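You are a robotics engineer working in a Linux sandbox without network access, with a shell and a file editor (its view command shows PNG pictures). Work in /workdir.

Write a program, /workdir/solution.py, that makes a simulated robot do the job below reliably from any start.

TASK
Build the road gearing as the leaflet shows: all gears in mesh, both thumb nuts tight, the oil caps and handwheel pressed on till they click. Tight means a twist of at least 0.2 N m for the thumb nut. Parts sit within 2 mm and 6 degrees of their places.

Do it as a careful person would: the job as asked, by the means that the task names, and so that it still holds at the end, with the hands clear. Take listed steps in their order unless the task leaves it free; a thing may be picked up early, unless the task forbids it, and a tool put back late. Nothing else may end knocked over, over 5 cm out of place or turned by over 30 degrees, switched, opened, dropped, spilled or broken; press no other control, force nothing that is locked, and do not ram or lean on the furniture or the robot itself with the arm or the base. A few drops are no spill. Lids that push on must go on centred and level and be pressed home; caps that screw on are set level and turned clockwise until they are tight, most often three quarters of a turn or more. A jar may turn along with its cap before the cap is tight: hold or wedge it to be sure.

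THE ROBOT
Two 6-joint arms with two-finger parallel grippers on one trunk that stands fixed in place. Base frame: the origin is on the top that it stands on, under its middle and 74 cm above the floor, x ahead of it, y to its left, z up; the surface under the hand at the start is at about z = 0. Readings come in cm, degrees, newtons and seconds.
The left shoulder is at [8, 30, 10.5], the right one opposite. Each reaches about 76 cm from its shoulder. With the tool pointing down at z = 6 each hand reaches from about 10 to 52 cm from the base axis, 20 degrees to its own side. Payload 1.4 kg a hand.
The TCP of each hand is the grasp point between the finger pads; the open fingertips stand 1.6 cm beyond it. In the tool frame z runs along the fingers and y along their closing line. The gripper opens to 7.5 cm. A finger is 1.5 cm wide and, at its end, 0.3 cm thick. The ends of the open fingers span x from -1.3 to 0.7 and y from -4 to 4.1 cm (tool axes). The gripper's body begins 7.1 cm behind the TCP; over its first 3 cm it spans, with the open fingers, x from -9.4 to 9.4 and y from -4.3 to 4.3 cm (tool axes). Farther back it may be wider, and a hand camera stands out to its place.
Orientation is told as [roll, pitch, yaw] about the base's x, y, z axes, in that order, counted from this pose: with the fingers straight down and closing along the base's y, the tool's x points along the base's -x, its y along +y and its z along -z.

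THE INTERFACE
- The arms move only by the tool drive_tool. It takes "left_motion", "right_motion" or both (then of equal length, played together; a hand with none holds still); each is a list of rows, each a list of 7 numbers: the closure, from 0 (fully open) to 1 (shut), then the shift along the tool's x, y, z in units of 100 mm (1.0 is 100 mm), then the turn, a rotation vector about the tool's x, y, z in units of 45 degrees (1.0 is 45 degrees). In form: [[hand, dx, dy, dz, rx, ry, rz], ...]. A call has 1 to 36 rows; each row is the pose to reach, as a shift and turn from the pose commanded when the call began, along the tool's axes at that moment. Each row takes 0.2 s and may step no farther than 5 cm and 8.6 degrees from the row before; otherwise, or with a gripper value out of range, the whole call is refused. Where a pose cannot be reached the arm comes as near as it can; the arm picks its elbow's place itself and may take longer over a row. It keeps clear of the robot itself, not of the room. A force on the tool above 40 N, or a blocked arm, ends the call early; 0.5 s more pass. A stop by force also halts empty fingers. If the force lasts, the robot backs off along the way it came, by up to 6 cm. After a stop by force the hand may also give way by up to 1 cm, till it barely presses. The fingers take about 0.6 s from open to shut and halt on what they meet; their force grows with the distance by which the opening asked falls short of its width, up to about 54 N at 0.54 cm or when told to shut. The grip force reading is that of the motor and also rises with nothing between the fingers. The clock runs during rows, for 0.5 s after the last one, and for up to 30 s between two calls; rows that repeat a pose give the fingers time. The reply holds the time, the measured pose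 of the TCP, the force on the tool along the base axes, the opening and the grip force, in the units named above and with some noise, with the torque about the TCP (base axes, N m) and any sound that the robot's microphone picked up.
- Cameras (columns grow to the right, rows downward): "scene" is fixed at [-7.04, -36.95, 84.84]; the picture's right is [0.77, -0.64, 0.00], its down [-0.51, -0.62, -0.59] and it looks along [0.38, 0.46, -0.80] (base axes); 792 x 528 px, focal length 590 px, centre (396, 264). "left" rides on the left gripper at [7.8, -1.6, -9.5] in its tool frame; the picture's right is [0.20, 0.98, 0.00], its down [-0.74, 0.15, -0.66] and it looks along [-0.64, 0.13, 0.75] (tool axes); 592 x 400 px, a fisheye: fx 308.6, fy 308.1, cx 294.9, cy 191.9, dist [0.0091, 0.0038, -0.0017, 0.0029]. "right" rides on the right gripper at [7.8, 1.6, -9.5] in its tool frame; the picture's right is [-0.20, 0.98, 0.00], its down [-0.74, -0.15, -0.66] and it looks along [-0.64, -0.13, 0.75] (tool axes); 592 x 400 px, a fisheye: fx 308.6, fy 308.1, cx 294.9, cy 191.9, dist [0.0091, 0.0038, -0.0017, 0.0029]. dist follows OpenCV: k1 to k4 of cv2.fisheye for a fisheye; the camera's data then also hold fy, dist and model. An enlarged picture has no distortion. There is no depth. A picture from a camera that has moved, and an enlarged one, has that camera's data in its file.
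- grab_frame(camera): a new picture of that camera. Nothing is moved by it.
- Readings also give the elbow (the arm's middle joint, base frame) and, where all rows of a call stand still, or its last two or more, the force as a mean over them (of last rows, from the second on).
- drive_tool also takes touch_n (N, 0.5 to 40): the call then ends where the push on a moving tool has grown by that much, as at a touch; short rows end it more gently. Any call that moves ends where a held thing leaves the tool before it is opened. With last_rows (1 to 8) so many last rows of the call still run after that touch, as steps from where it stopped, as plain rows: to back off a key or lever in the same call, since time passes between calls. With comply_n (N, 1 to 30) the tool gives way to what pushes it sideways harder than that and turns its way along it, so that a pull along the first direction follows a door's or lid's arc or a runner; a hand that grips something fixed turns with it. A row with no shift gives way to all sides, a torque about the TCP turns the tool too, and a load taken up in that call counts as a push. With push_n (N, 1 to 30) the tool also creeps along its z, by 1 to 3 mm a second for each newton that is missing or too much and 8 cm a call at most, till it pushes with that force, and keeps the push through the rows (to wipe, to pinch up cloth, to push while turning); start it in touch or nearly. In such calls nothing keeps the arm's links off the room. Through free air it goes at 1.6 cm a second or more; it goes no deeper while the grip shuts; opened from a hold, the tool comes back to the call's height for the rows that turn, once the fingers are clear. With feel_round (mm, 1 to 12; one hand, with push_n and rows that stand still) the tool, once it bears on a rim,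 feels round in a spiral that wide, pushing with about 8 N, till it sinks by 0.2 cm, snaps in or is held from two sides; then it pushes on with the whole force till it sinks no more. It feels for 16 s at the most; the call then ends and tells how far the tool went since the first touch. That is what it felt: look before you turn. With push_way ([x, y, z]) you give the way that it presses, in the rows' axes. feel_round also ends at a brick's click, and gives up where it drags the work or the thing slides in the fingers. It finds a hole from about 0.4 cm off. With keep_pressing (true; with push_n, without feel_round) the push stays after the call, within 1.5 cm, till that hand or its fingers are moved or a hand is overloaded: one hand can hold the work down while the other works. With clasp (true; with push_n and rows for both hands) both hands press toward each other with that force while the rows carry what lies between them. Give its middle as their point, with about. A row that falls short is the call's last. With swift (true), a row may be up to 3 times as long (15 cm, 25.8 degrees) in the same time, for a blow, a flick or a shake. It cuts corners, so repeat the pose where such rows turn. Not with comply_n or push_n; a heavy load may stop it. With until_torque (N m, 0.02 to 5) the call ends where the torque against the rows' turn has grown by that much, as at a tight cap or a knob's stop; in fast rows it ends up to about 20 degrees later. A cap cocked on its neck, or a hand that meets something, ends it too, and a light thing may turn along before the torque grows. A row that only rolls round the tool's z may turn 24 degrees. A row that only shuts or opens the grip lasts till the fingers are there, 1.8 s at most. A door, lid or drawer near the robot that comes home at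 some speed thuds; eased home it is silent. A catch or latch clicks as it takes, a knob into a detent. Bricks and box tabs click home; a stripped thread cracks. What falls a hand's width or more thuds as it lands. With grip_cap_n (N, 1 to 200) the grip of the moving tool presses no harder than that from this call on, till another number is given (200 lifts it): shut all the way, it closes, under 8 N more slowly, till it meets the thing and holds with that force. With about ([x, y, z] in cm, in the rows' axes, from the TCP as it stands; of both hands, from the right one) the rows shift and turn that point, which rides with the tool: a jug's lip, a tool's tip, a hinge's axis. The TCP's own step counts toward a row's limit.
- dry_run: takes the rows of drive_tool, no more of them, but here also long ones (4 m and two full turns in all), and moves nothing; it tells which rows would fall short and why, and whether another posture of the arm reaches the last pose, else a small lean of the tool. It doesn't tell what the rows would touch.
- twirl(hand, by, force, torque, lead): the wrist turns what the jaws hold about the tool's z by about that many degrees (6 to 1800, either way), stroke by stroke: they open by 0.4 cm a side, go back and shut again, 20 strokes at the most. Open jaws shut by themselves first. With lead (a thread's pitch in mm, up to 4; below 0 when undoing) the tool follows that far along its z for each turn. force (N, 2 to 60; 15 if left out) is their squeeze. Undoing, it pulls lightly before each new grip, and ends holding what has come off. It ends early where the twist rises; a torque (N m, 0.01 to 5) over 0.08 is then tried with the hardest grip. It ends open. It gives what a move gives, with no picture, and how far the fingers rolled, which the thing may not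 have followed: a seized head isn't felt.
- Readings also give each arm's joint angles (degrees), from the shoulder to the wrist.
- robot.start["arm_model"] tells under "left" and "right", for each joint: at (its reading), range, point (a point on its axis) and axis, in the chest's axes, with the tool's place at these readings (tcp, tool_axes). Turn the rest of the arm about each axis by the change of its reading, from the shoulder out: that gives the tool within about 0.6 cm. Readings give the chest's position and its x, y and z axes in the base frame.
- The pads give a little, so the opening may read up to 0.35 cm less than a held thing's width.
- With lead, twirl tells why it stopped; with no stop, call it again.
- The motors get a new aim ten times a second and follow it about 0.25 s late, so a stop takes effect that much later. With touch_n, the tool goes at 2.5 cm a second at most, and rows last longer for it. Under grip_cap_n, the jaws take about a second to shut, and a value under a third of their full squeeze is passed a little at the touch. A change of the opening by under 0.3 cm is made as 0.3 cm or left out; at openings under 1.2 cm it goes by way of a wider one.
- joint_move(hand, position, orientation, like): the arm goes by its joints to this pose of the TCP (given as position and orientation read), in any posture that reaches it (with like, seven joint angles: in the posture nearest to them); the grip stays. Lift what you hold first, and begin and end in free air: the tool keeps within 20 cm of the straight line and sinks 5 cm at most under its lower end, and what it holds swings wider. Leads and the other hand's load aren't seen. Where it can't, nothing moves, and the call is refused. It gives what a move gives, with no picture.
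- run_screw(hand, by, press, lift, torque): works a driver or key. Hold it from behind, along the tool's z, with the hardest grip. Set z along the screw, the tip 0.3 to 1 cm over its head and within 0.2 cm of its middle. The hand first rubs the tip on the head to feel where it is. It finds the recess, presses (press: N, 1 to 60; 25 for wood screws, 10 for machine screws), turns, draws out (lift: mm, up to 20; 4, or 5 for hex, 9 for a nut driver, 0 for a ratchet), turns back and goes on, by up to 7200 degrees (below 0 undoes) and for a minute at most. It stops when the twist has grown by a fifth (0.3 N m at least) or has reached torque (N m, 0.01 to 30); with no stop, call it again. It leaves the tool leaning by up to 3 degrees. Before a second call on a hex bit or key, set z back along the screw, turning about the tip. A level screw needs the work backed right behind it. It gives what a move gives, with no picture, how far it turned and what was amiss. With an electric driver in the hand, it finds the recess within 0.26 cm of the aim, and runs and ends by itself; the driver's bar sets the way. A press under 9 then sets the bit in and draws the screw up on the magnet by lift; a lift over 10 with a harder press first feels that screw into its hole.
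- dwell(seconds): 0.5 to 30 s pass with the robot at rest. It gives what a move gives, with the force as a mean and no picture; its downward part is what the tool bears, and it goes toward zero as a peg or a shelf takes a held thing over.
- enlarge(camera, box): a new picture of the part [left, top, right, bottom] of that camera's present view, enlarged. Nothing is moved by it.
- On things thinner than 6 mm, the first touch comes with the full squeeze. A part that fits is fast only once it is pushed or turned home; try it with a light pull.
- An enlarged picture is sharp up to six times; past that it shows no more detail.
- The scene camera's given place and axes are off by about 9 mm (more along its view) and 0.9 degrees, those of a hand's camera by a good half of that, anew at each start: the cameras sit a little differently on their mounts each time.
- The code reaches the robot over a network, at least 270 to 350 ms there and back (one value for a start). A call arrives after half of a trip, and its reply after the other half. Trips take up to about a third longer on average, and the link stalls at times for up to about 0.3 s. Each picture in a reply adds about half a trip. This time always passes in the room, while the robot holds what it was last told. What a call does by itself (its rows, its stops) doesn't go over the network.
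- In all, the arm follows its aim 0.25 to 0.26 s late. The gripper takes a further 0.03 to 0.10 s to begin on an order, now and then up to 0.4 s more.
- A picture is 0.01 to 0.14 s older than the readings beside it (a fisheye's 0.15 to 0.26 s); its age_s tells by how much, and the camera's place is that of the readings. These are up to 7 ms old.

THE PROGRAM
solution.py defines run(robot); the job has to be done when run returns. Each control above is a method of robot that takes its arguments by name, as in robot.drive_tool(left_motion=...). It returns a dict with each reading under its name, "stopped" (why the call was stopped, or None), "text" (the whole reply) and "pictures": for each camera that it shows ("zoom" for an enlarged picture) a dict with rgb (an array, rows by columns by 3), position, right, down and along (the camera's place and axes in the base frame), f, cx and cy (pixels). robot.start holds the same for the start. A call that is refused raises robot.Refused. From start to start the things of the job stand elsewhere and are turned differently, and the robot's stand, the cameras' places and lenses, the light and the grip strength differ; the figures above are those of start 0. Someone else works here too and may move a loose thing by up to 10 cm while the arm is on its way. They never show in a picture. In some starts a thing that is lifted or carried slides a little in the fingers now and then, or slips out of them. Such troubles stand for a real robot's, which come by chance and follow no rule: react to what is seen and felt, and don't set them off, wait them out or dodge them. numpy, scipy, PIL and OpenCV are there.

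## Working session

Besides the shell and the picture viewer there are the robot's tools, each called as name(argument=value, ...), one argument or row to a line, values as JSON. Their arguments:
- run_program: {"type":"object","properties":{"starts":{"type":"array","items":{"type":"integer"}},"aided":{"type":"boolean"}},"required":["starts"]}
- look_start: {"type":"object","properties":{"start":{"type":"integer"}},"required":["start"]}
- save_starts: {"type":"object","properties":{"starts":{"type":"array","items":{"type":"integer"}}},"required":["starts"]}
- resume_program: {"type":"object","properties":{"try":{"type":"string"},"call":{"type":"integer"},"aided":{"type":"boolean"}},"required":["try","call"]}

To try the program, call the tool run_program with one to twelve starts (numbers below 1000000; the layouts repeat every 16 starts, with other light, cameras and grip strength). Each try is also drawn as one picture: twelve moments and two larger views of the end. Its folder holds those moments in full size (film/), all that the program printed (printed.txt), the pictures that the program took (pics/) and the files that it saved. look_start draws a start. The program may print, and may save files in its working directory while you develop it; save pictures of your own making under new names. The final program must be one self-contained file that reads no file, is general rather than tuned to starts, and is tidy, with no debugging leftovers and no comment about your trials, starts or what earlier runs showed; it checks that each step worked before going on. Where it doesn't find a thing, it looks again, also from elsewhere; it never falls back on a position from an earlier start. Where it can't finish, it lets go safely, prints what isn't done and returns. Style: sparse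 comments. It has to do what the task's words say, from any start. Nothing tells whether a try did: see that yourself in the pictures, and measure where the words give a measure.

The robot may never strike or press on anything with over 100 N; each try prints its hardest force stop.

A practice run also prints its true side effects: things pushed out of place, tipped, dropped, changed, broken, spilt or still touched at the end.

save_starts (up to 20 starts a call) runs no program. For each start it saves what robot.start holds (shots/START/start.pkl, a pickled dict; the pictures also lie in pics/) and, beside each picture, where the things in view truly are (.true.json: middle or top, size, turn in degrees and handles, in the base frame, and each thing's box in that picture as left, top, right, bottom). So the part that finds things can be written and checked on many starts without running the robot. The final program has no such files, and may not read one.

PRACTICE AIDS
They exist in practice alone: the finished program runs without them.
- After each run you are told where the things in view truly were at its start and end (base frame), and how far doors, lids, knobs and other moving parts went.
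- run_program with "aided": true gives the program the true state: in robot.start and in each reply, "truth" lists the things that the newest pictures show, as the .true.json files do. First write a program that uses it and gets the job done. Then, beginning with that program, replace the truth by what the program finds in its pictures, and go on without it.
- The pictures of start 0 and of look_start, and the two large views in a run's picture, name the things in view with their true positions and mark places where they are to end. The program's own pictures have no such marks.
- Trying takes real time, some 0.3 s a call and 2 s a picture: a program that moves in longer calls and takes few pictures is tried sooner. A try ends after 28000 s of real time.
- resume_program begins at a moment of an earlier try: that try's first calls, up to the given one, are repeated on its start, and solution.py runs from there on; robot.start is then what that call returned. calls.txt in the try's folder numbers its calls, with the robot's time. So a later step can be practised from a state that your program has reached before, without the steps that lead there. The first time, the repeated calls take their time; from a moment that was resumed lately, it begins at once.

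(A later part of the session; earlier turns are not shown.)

View /workdir/v/leaf0.png

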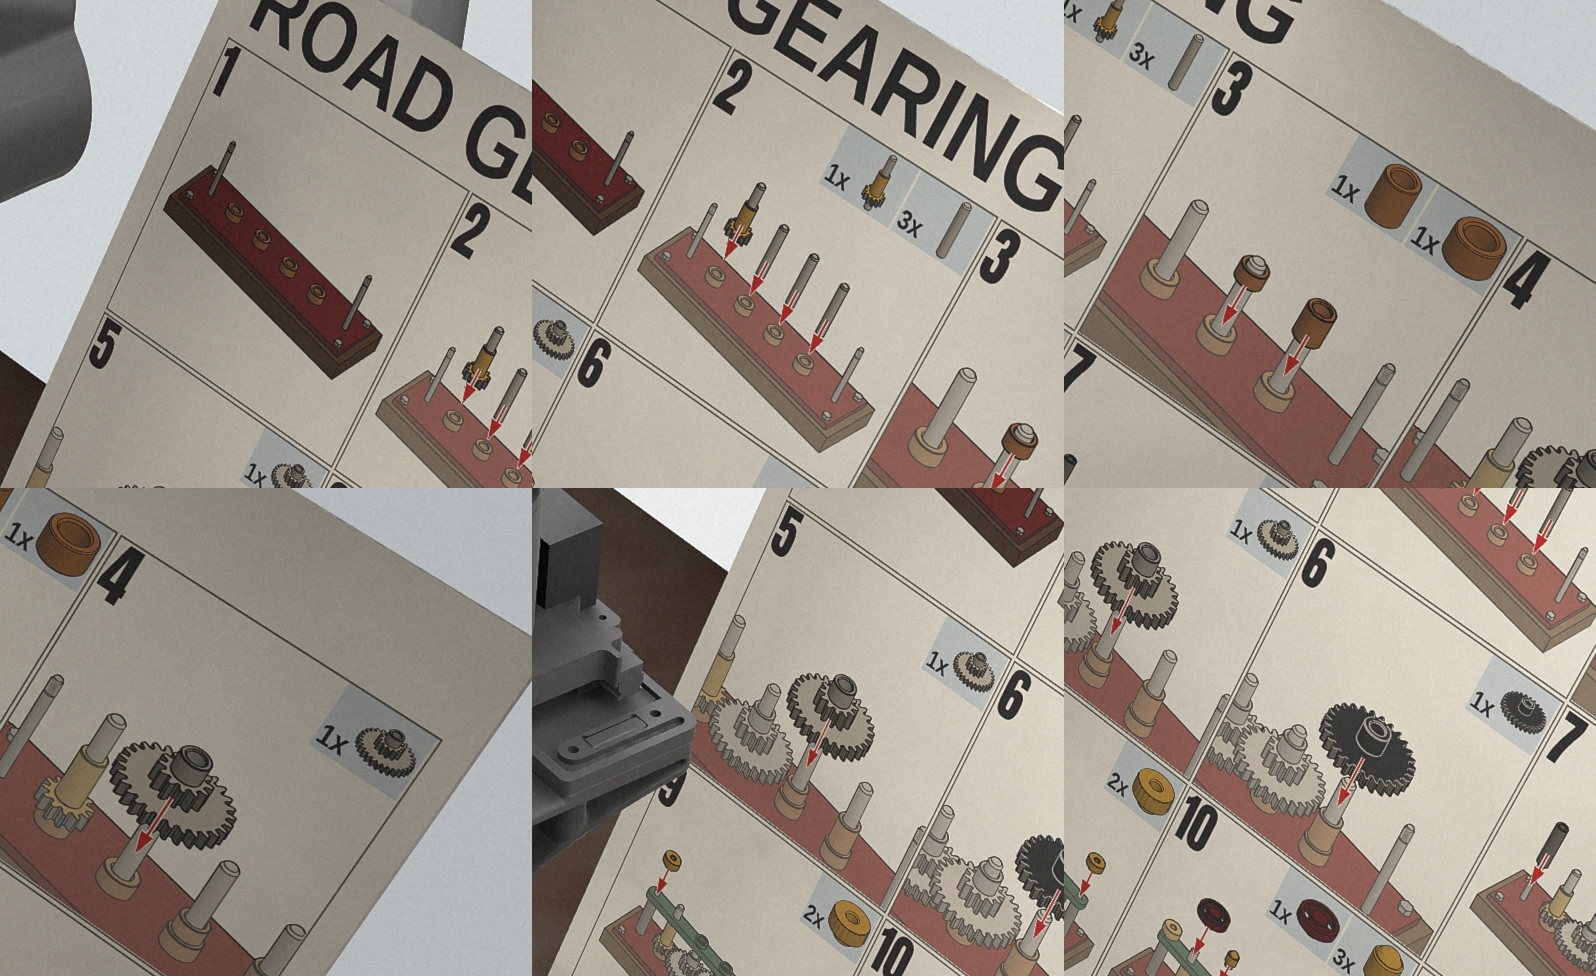

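View /workdir/v/leaf1.png

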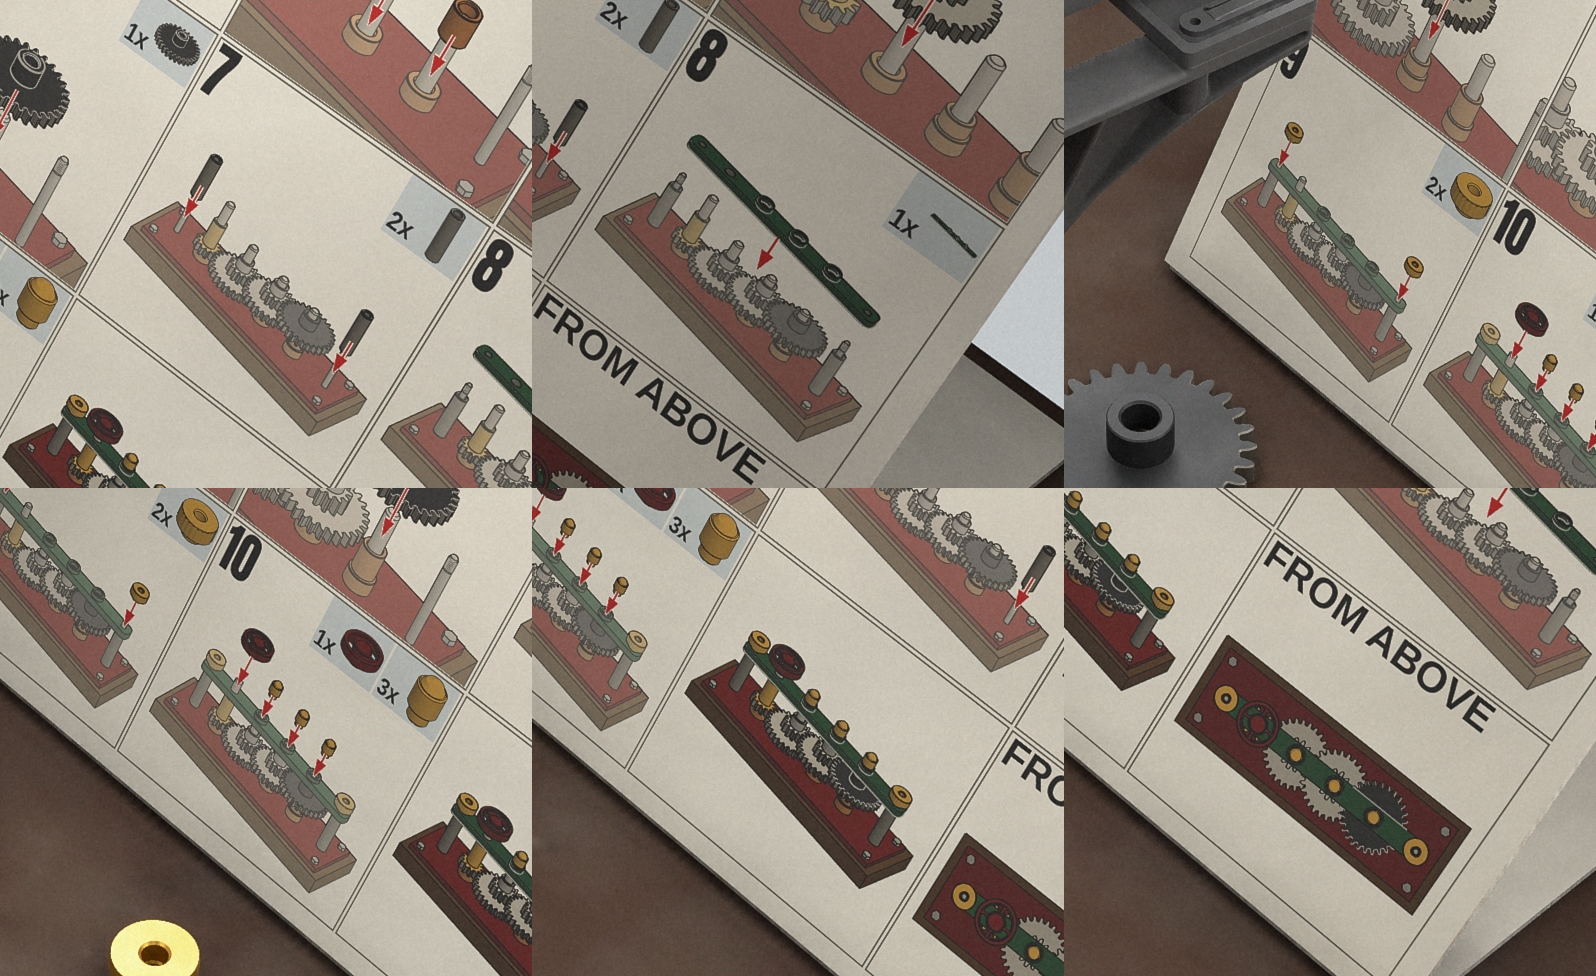

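View /workdir/v/scenes1.png

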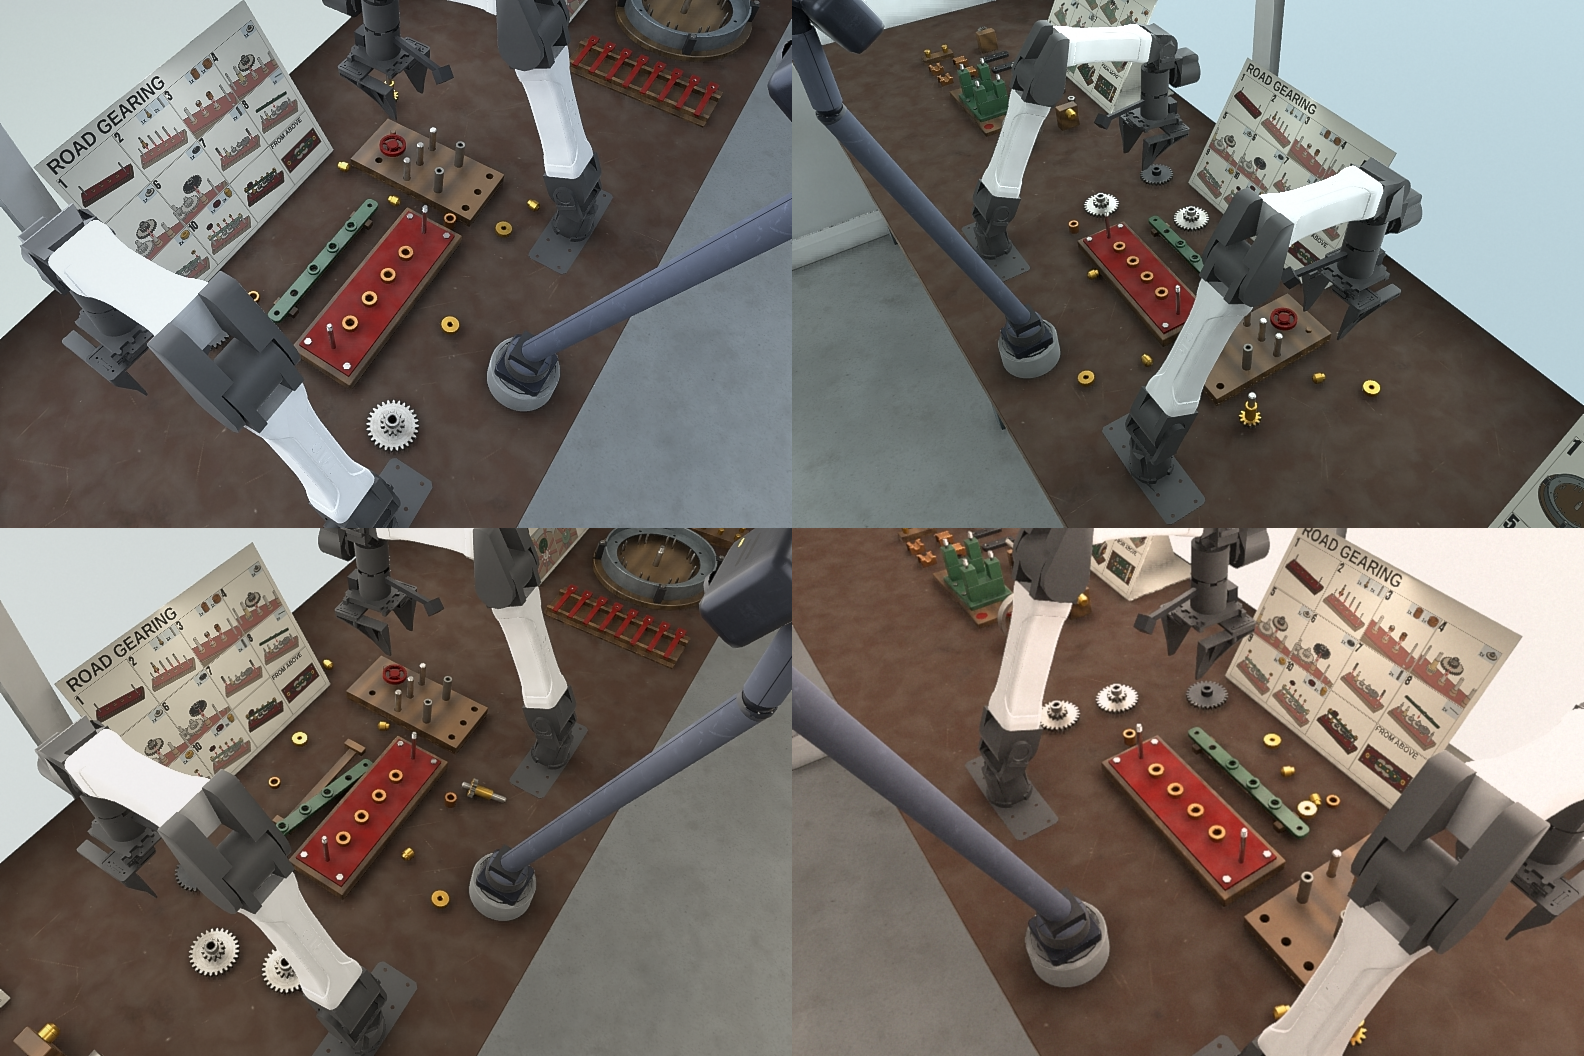

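View /workdir/v/scenes2.png

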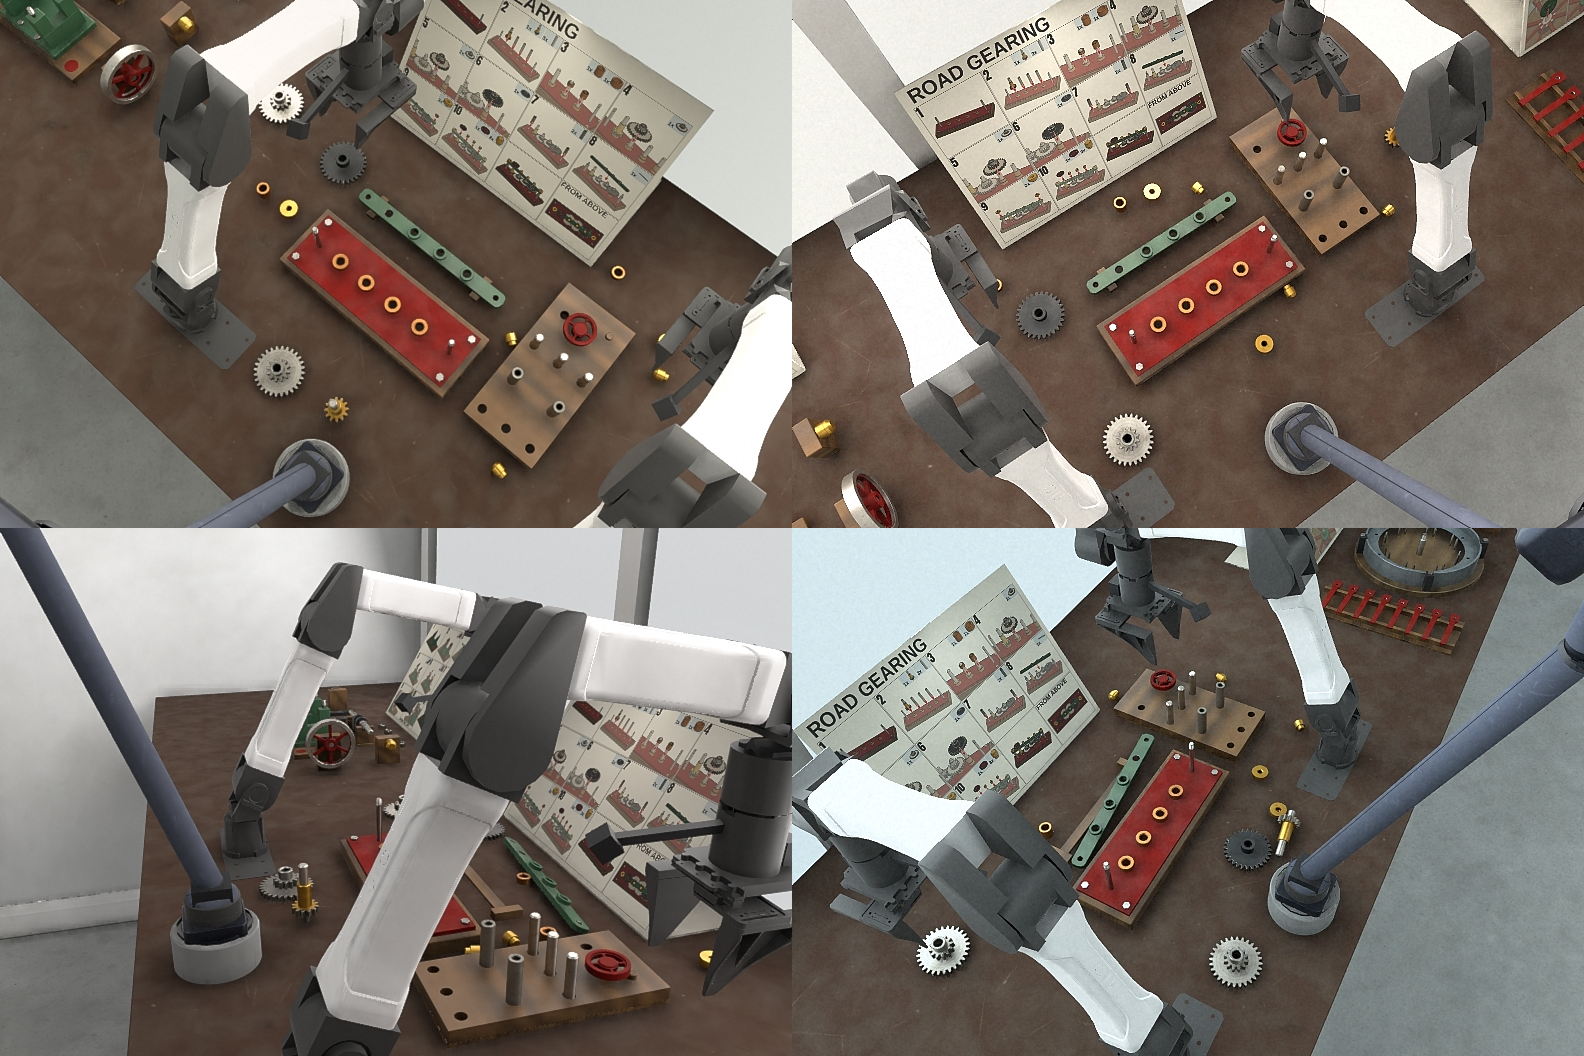

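View /workdir/v/scenes3.png

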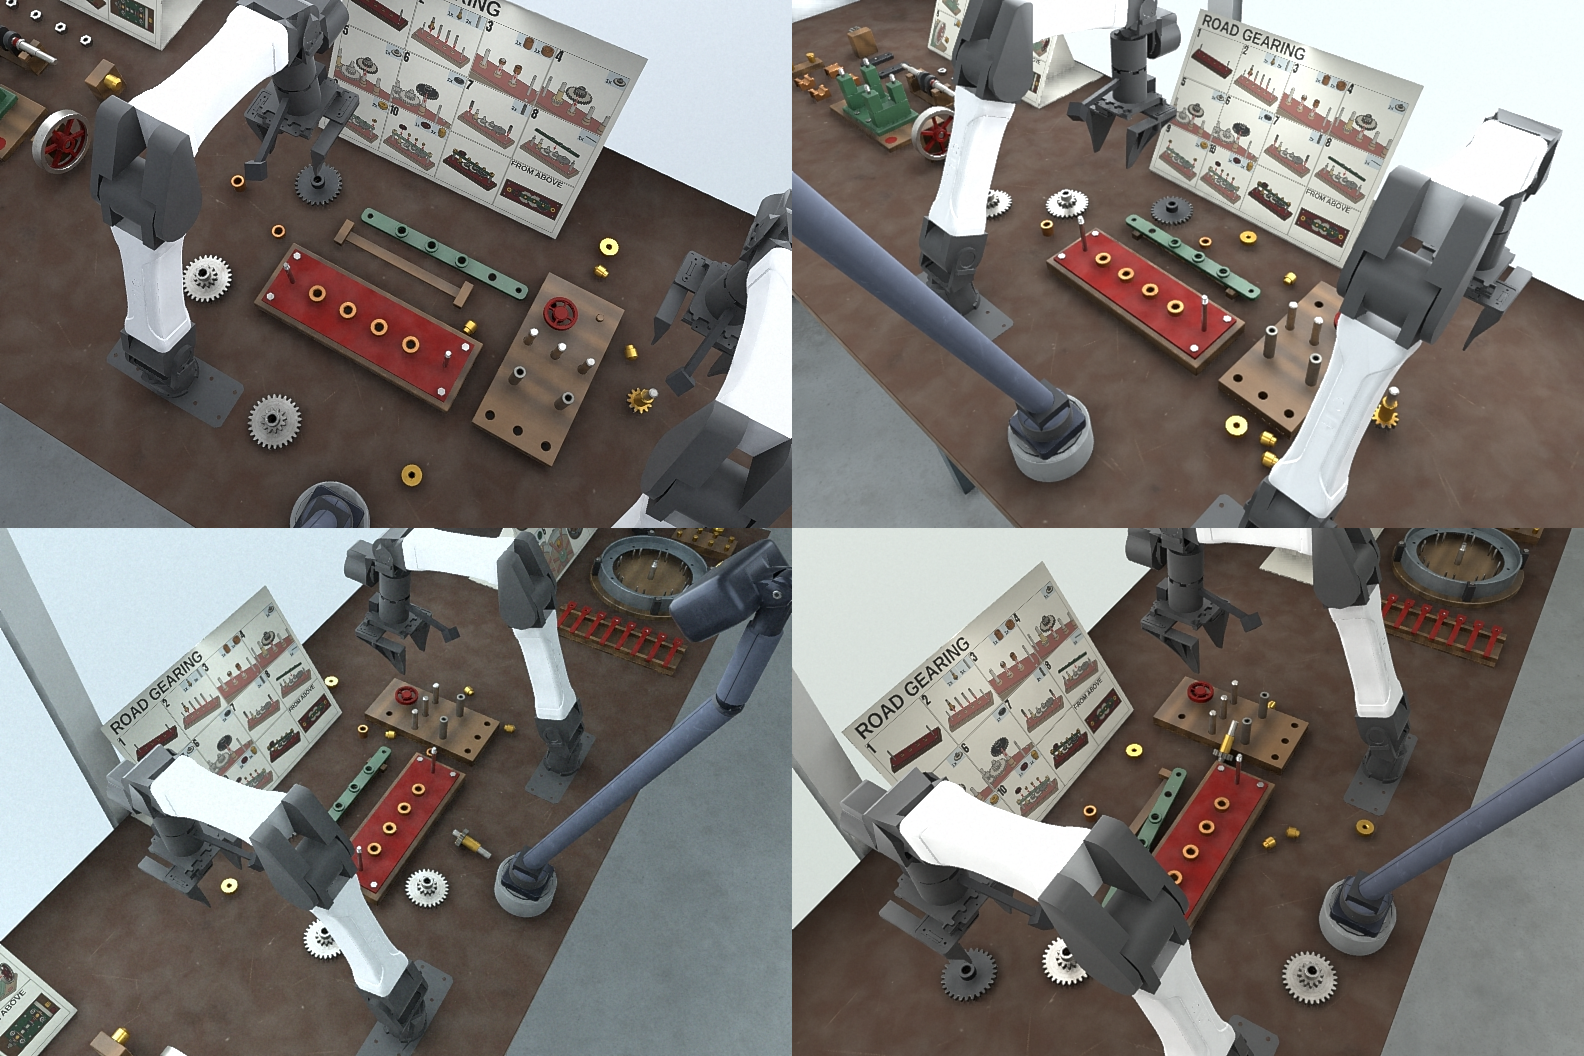

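```bash
cd /workdir; python3 - <<'EOF'
import json, pickle
for i in range(16):
    seen={}
    for c in ('scene','left','right'):
        for t in json.load(open(f'shots/{i}/pics/000_{c}.true.json'))['things']:
            seen[(t['name'],tuple(t['centre']))]=t
    s=pickle.load(open(f'shots/{i}/start.pkl','rb'))
    p=s['pictures']['scene']
    print(i, p['position'], p['f'], s['left_position'], s['right_position'], s['chest position'])
    print('   ', '; '.join(f"{k[0].split()[-1] if 'spacer' not in k[0] else k[0].split()[0]} {t['centre'][0]},{t['centre'][1]}" + (f" z{t['centre'][2]} y{t['yaw']} t{t['tilt']}" if 'bridge' in k[0] else (f" t{t['tilt']}" if t['tilt'] and 'cap' not in k[0] or (t['tilt']!=90 and 'cap' in k[0]) else '')) for k,t in sorted(seen.items())))
EOF
```

```text
0 [ -7.04 -36.95  84.84] 590.0 [39.81, 29.7, 11.13] [39.67, -29.66, 11.89] [0.02, -0.01, 10.48]
    bridge 36.5,9.4 z1.9 y-90.0 t0; gear 22.1,37.8; gear 33.8,31.3; gear 44.0,24.8; cap 12.7,-21.2; cap 16.7,-10.7; pillar 28.5,-19.5; pillar 28.5,-12.5; shaft 55.7,-19.8; short 32.8,-2.9; axle 34.5,-20.2; axle 34.5,-16.0; axle 34.5,-11.8; tall 40.0,39.3; nut 42.0,2.5; nut 45.6,12.7
1 [ -3.25  -6.75 108.23] 725.3 [39.83, 29.65, 11.37] [39.68, -29.68, 12.19] [-0.02, -0.01, 10.5]
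    bridge 39.9,6.4 z1.5 y-108.0 t4; gear 17.6,33.1; gear 30.4,31.7; gear 42.7,26.0; cap 24.7,-29.8; cap 30.9,-28.5; pillar 28.5,-19.5; pillar 28.5,-12.5; shaft 9.2,-17.7; short 10.3,16.6; axle 34.5,-20.2; axle 34.5,-16.0; axle 34.5,-11.8; tall 34.5,46.7; nut 39.4,-27.6; nut 43.1,7.0
2 [-13.99   9.57 105.41] 656.1 [39.45, 29.67, 12.17] [39.86, -29.64, 12.68] [0.01, 0.01, 10.5]
    bridge 36.5,9.4 z1.9 y-90.0 t0; gear 20.4,38.0; gear 30.7,48.0; gear 33.0,32.1; cap 34.4,-28.8; cap 49.6,-14.2; pillar 28.5,-19.5; pillar 28.5,-12.5; shaft 24.5,-27.8; short 43.7,9.4; axle 34.5,-20.2; axle 34.5,-16.0; axle 34.5,-11.8; tall 44.9,21.2; nut 4.4,8.0; nut 13.1,7.4
3 [-14.26  -8.13 105.11] 725.3 [39.74, 29.65, 11.1] [39.64, -29.66, 11.93] [0.01, -0.01, 10.5]
    bridge 36.5,9.4 z1.9 y-90.0 t0; gear 14.5,39.1; gear 41.4,34.1; gear 15.8,21.0; cap 34.7,-28.8; cap 46.5,-2.4; pillar 28.5,-19.5; pillar 28.5,-12.5; shaft 43.9,9.8; short 8.8,11.2; axle 34.5,-20.2; axle 34.5,-16.0; axle 34.5,-11.8; tall 24.3,30.1; nut 12.0,-1.6; nut 49.7,-20.5
4 [-6.86 43.22 93.68] 667.5 [39.73, 29.68, 10.97] [39.73, -29.7, 11.82] [-0.01, 0.01, 10.51]
    bridge 36.5,-0.6 z1.9 y-90.0 t0; gear 11.8,16.5; gear 33.7,22.7; gear 44.4,19.5; cap 13.3,-29.6; cap 34.0,-17.1; pillar 28.5,-29.5; pillar 28.5,-22.5; shaft 48.5,-37.0; short 42.1,11.5; axle 34.5,-30.2; axle 34.5,-26.0; axle 34.5,-21.8; tall 23.6,-18.5; nut 13.2,-1.5; nut 15.1,-22.1
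5 [-23.81 -85.21 100.84] 725.3 [39.75, 29.62, 9.77] [39.76, -29.72, 12.03] [0.02, -0.0, 10.49]
    bridge 36.5,4.4 z1.9 y-90.0 t0; gear 30.5,29.3; gear 43.9,14.5; gear 46.3,31.9; cap 15.8,-13.0; cap 18.4,11.1; pillar 28.5,-24.5; pillar 28.5,-17.5; shaft 22.7,-32.9; short 44.9,-8.4; axle 34.5,-25.2; axle 34.5,-21.0; axle 34.5,-16.8; tall 21.9,25.6; nut 5.3,-10.5; nut 43.4,-39.2
6 [-11.34  49.16  96.42] 657.1 [39.85, 29.65, 10.9] [39.81, -29.72, 11.79] [-0.01, -0.0, 10.51]
    bridge 34.5,4.3 z1.6 y81.0 t4; gear 20.1,29.1; gear 30.8,33.4; gear 42.4,24.6; cap 34.9,-17.5; cap 53.5,-24.6; pillar 28.5,-29.5; pillar 28.5,-22.5; shaft 11.6,-14.7 t101; short 43.5,4.1; axle 34.5,-30.2; axle 34.5,-26.0; axle 34.5,-21.8; tall 15.7,-10.2; nut 7.1,7.0; nut 45.9,-6.0
7 [-13.37 -43.69  78.47] 666.7 [39.68, 29.7, 11.03] [39.71, -29.67, 11.86] [-0.01, -0.01, 10.5]
    bridge 36.5,9.4 z1.9 y-90.0 t0; gear 20.5,40.9; gear 31.3,38.7; gear 44.9,30.2; cap 42.9,0.0; cap 43.6,7.2; pillar 28.5,-19.5; pillar 28.5,-12.5; shaft 20.7,-29.1; short 45.1,-1.6; axle 34.5,-20.2; axle 34.5,-16.0; axle 34.5,-11.8; tall 27.4,28.4; nut 40.5,-0.7; nut 46.1,13.8
8 [  3.96 -12.44 105.74] 725.3 [39.76, 29.71, 10.94] [39.79, -29.67, 11.76] [-0.01, 0.01, 10.51]
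    bridge 36.5,9.4 z1.9 y-90.0 t0; gear 7.8,13.9; gear 40.3,44.6; gear 38.8,29.5; cap 33.4,-8.7; cap 43.1,-28.3; pillar 28.5,-19.5; pillar 28.5,-12.5; shaft 9.0,3.7; short 52.0,-14.7; axle 34.5,-20.2; axle 34.5,-16.0; axle 34.5,-11.8; tall 26.9,35.5; nut 27.2,30.3; nut 47.6,-26.4
9 [  5.14  18.23 105.  ] 682.0 [39.76, 29.67, 10.73] [39.77, -29.67, 11.78] [-0.0, -0.01, 10.51]
    bridge 36.5,-0.6 z1.9 y-90.0 t0; gear 14.3,20.7; gear 23.4,35.3; gear 37.6,21.6; cap 18.7,-12.5; cap 41.2,-10.7; pillar 28.5,-29.5; pillar 28.5,-22.5; shaft 29.8,-42.8; short 45.6,24.8; axle 34.5,-30.2; axle 34.5,-26.0; axle 34.5,-21.8; tall 45.9,1.4; nut 14.3,-4.1; nut 44.8,-4.1
10 [ 3.000e-02 -7.461e+01  4.730e+01] 725.3 [39.72, 29.63, 10.97] [39.76, -29.68, 11.81] [0.01, 0.0, 10.5]
    bridge 44.9,6.1 z1.2 y-96.0 t27; gear 10.2,15.2; gear 34.3,37.8; gear 44.2,26.1; handwheel 40.1,-18.2; cap 28.7,-8.4; cap 34.1,-7.0; pillar 28.5,-19.5; pillar 28.5,-12.5; shaft 11.3,5.8; short 42.9,7.8; axle 34.5,-20.2; axle 34.5,-16.0; axle 34.5,-11.8; tall 38.4,-8.1; nut 54.2,-17.7
11 [-8.26 48.46 89.29] 666.1 [39.85, 29.63, 11.01] [39.72, -29.68, 11.87] [-0.01, 0.02, 10.5]
    bridge 34.6,-3.4 z1.5 y96.0 t3; gear 4.6,12.9; gear 42.1,30.9; gear 11.1,-4.8; cap 14.0,-32.7; cap 47.9,-23.7; pillar 28.5,-29.5; pillar 28.5,-22.5; shaft 6.9,-9.7 t102; short 36.3,19.2; axle 34.5,-30.2; axle 34.5,-26.0; axle 34.5,-21.8; tall 41.0,7.4; nut 9.8,-13.5; nut 15.7,-19.3
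12 [ 3.03 -8.78 99.48] 696.2 [39.62, 29.66, 11.0] [39.74, -29.66, 11.77] [0.01, -0.01, 10.49]
    bridge 41.0,5.3 z0.7 y91.0 t0; gear 7.4,13.8; gear 20.1,34.1; gear 41.7,27.9; cap 40.5,-25.4; cap 49.8,-16.7; pillar 28.5,-19.5; pillar 28.5,-12.5; shaft 34.3,-28.8; short 31.7,28.8; axle 34.5,-20.2; axle 34.5,-16.0; axle 34.5,-11.8; tall 35.4,38.6; nut 10.4,-6.3; nut 53.8,-16.2
13 [-21.46 -41.77  75.53] 662.2 [39.75, 29.63, 10.69] [39.73, -29.67, 11.79] [0.01, 0.0, 10.52]
    bridge 36.5,9.4 z1.9 y-90.0 t0; gear 23.7,45.5; gear 32.8,35.1; gear 43.9,20.0; cap 16.1,-22.0; cap 18.3,-20.1; pillar 28.5,-19.5; pillar 28.5,-12.5; shaft 30.1,-29.7; short 41.3,10.0; axle 34.5,-20.2; axle 34.5,-16.0; axle 34.5,-11.8; tall 25.9,32.3; nut 17.0,-16.0; nut 46.5,5.1
14 [-14.    62.89 109.31] 725.3 [39.66, 29.63, 11.75] [39.92, -29.7, 12.54] [0.01, -0.0, 10.5]
    bridge 36.5,-0.6 z1.9 y-90.0 t0; gear 14.5,8.3; gear 24.0,25.0; gear 43.9,9.6; cap 18.4,-32.3; cap 30.4,-37.6; pillar 28.5,-29.5; pillar 28.5,-22.5; shaft 11.9,-3.2 t101; short 28.9,-18.7; axle 34.5,-30.2; axle 34.5,-26.0; axle 34.5,-21.8; tall 43.4,-16.2; nut 43.7,25.8; nut 57.0,-24.7
15 [ 0.   50.38 87.3 ] 670.5 [39.86, 29.66, 11.6] [39.75, -29.66, 11.86] [0.01, -0.0, 10.49]
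    bridge 33.6,1.9 z1.4 y96.0 t3; gear 2.5,10.9; gear 32.7,24.5; gear 43.5,32.9; cap 13.9,-9.7; cap 16.3,-6.1; pillar 28.5,-29.5; pillar 28.5,-22.5; shaft 30.6,-19.8 t49; short 42.4,17.5; axle 34.5,-30.2; axle 34.5,-26.0; axle 34.5,-21.8; tall 43.8,2.7; nut 4.3,-15.9; nut 44.6,-12.1
```

```bash
cd /workdir; python3 -c "
import numpy, scipy, cv2, PIL; print(numpy.__version__, scipy.__version__, cv2.__version__, PIL.__version__)
import importlib
for m in ['torch','sklearn','matplotlib','mujoco','numba','skimage']:
    try: importlib.import_module(m); print(m,'ok')
    except Exception as e: print(m,'no')
"; which gcc g++; cat > solution.py <<'EOF'
import numpy as np, time
def run(robot):
    def show(tag, r, t0):
        print(tag, r['t'], r['left_position'], r['left_orientation'], r['left_contact_force'], r['left_joint angles'], r['stopped'], list(r.get('pictures',{}).keys()), 'wall %.2f'%(time.time()-t0))
    def mv(tag, rows, **k):
        t0=time.time(); r = robot.drive_tool(left_motion=rows, **k); show(tag, r, t0); return r
    r = mv('still', [[0,0,0,0,0,0,0]])
    print(r['text']); print(r.keys())
    mv('up5', [[0,0,0,-.5*i/4,0,0,0] for i in range(1,5)])
    mv('still', [[0,0,0,0,0,0,0]]*3)
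    mv('back10', [[0,i/5,0,0,0,0,0] for i in range(1,6)])
    for i in range(6): mv('y+1mm', [[0,0,.01,0,0,0,0]])
    for i in range(8): mv('y-1mm', [[0,0,-.01,0,0,0,0]])
    for i in range(6): mv('x+1mm', [[0,.01,0,0,0,0,0]])
    for i in range(8): mv('x-1mm', [[0,-.01,0,0,0,0,0]])
    for i in range(6): mv('z+1mm', [[0,0,0,.01,0,0,0]])
    for i in range(8): mv('z-1mm', [[0,0,0,-.01,0,0,0]])
    t0=time.time(); r=robot.grab_frame(camera='left'); print(r['text'], r.keys(), time.time()-t0, {k:v for k,v in r['pictures']['left'].items() if k!='rgb'})
    t0=time.time(); r=robot.enlarge(camera='left', box=[200,100,400,235]); print(r['text'], r.keys(), time.time()-t0, {k:(v if k!='rgb' else v.shape) for k,v in r['pictures']['zoom'].items()})
    r=robot.dry_run(left_motion=[[0,-3,0,0,0,0,0]]); print(r)
EOF
```

```text
2.3.5 1.16.1 4.12.0 12.3.0
torch no
sklearn no
matplotlib no
mujoco ok
numba no
skimage nowhich: no gcc in (/usr/local/sbin:/usr/local/bin:/usr/sbin:/usr/bin:/sbin:/bin)
which: no g++ in (/usr/local/sbin:/usr/local/bin:/usr/sbin:/usr/bin:/sbin:/bin)
```

run_program(
  starts=[0],
)

```text
start 0: the program ran to its end; ended at 53 s after 49 calls; force stops 0; side effects: none; picture: runs/004_start0/film.png
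truly, at the start (base frame, cm): stub axle middle [34.5, -11.8, 3.7], turned -90.0 degrees; stub axle middle [34.5, -16.0, 3.7], turned -90.0 degrees; stub axle middle [34.5, -20.2, 3.7], turned -90.0 degrees; pinion shaft middle [55.7, -19.8, 4.1], turned 64.0 degrees; short spacer middle [32.8, -2.9, 0.5], turned 36.0 degrees; tall spacer middle [40.0, 39.3, 1.0], turned -167.0 degrees; double gear middle [22.1, 37.8, 1.6], turned 169.0 degrees; double gear middle [33.8, 31.3, 1.6], turned -95.0 degrees; final drive gear middle [44.0, 24.8, 1.1], turned -85.0 degrees; bearing bridge middle [36.5, 9.4, 1.9], turned -90.0 degrees; pillar middle [28.5, -12.5, 4.6], turned -90.0 degrees; pillar middle [28.5, -19.5, 4.6], turned -90.0 degrees; thumb nut middle [45.6, 12.7, 0.7], turned 88.0 degrees; thumb nut middle [42.0, 2.5, 0.7], turned -104.0 degrees; oil cap middle [16.7, -10.7, 0.9], turned -137.0 degrees; oil cap middle [12.7, -21.2, 0.9], turned 28.0 degrees
truly, at the end (base frame, cm): stub axle middle [34.5, -11.8, 3.7], turned -90.0 degrees; stub axle middle [34.5, -16.0, 3.7], turned -90.0 degrees; stub axle middle [34.5, -20.2, 3.7], turned -90.0 degrees; pinion shaft middle [55.7, -19.8, 4.1], turned 64.0 degrees; short spacer middle [32.8, -2.9, 0.5], turned 36.0 degrees; tall spacer middle [40.0, 39.3, 1.0], turned -167.0 degrees; double gear middle [22.1, 37.8, 1.6], turned 169.0 degrees; double gear middle [33.8, 31.3, 1.6], turned -95.0 degrees; final drive gear middle [44.0, 24.8, 1.1], turned -85.0 degrees; bearing bridge middle [36.5, 9.4, 1.9], turned -90.0 degrees; pillar middle [28.5, -12.5, 4.6], turned -90.0 degrees; pillar middle [28.5, -19.5, 4.6], turned -90.0 degrees; thumb nut middle [45.6, 12.7, 0.7], turned 88.0 degrees; thumb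 nut middle [42.0, 2.5, 0.7], turned -104.0 degrees; oil cap middle [16.7, -10.7, 0.9], turned -137.0 degrees; oil cap middle [12.7, -21.2, 0.9], turned 28.0 degrees
, 3.4, 0.0, 96.5, 80.9, 89.8, 0.9] None [] wall 0.44
z+1mm 41.2 [30.01, 29.56, 14.48] [-0.2, 0.8, 0.2] [0.0, -0.3, 1.1] [0.7, 3.4, 0.0, 96.7, 80.7, 89.8, 0.9] None [] wall 0.47
z+1mm 42.3 [30.09, 29.51, 14.45] [-0.2, 0.7, 0.1] [0.1, 1.0, -0.1] [0.8, 3.5, 0.0, 96.7, 80.5, 89.8, 1.0] None [] wall 0.43
z-1mm 43.4 [30.07, 29.5, 14.46] [-0.2, 0.7, 0.1] [0.8, -0.3, -0.2] [0.8, 3.5, 0.0, 96.7, 80.6, 89.8, 1.0] None [] wall 0.41
z-1mm 44.5 [30.03, 29.6, 14.48] [-0.2, 0.9, 0.2] [-1.7, 0.3, -0.4] [0.7, 3.5, 0.0, 96.7, 80.7, 89.8, 0.9] None [] wall 0.57
z-1mm 45.6 [30.0, 29.57, 14.52] [-0.2, 0.9, 0.2] [-0.8, -0.1, -0.9] [0.7, 3.5, 0.0, 96.6, 80.8, 89.8, 0.9] None [] wall 0.43
z-1mm 46.6 [29.96, 29.49, 14.52] [-0.2, 1.0, 0.1] [0.3, 0.6, -0.9] [0.9, 3.5, 0.0, 96.6, 80.9, 89.8, 1.0] None [] wall 0.43
z-1mm 47.7 [29.95, 29.52, 14.62] [-0.2, 1.0, 0.2] [-1.3, 0.0, -0.2] [0.8, 3.5, 0.0, 96.3, 81.1, 89.8, 0.9] None [] wall 0.43
z-1mm 48.8 [29.98, 29.54, 14.83] [-0.2, 0.9, 0.2] [-1.8, 0.3, -2.1] [0.8, 3.5, 0.0, 95.8, 81.6, 89.8, 0.9] None [] wall 0.44
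z-1mm 49.9 [29.96, 29.54, 14.95] [-0.2, 1.0, 0.2] [-0.3, -0.2, -1.3] [0.7, 3.5, 0.0, 95.6, 81.9, 89.8, 0.9] None [] wall 0.60
z-1mm 50.9 [29.96, 29.6, 15.02] [-0.2, 1.0, 0.3] [1.5, -0.4, 0.0] [0.7, 3.5, 0.0, 95.4, 82.0, 89.8, 0.9] None [] wall 0.47
taken dict_keys(['stopped', 'text', 'taken', 'pictures']) 0.8497929573059082 {'position': array([22.2 , 27.96, 24.57]), 'right': array([-2.056e-01,  9.787e-01,  6.000e-04]), 'down': array([0.7495, 0.157 , 0.6431]), 'along': array([ 0.6293,  0.1327, -0.7658]), 'f': 308.6, 'cx': 294.9, 'cy': 191.9, 'fy': 308.1, 'dist': array([ 0.0091,  0.0038, -0.0017,  0.0029]), 'model': 'fisheye', 'age_s': 0.17}
2.77 times; it has an f, cx and cy of its own dict_keys(['stopped', 'text', '2.77 times; it has an f, cx and cy of its own', 'pictures']) 0.8222403526306152 {'position': array([22.2 , 27.96, 24.57]), 'right': array([-2.056e-01,  9.787e-01,  6.000e-04]), 'down': array([0.7495, 0.1571, 0.6432]), 'along': array([ 0.6293,  0.1328, -0.7657]), 'f': 855.4, 'cx': 279.6, 'cy': 369.9, 'age_s': 0.164, 'rgb': (592, 592, 3)}
{'stopped': None, 'text': 'left hand would fall short: row 1 (row 1: joint 4 at its end (1 is at the shoulder); short by 20.0 cm and 0.0 degrees; no clear posture reaches the last pose from here)', 'left hand would fall short': 'row 1 (row 1: joint 4 at its end (1 is at the shoulder); short by 20.0 cm and 0.0 degrees; no clear posture reaches the last pose from here)', 'pictures': {}}
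```

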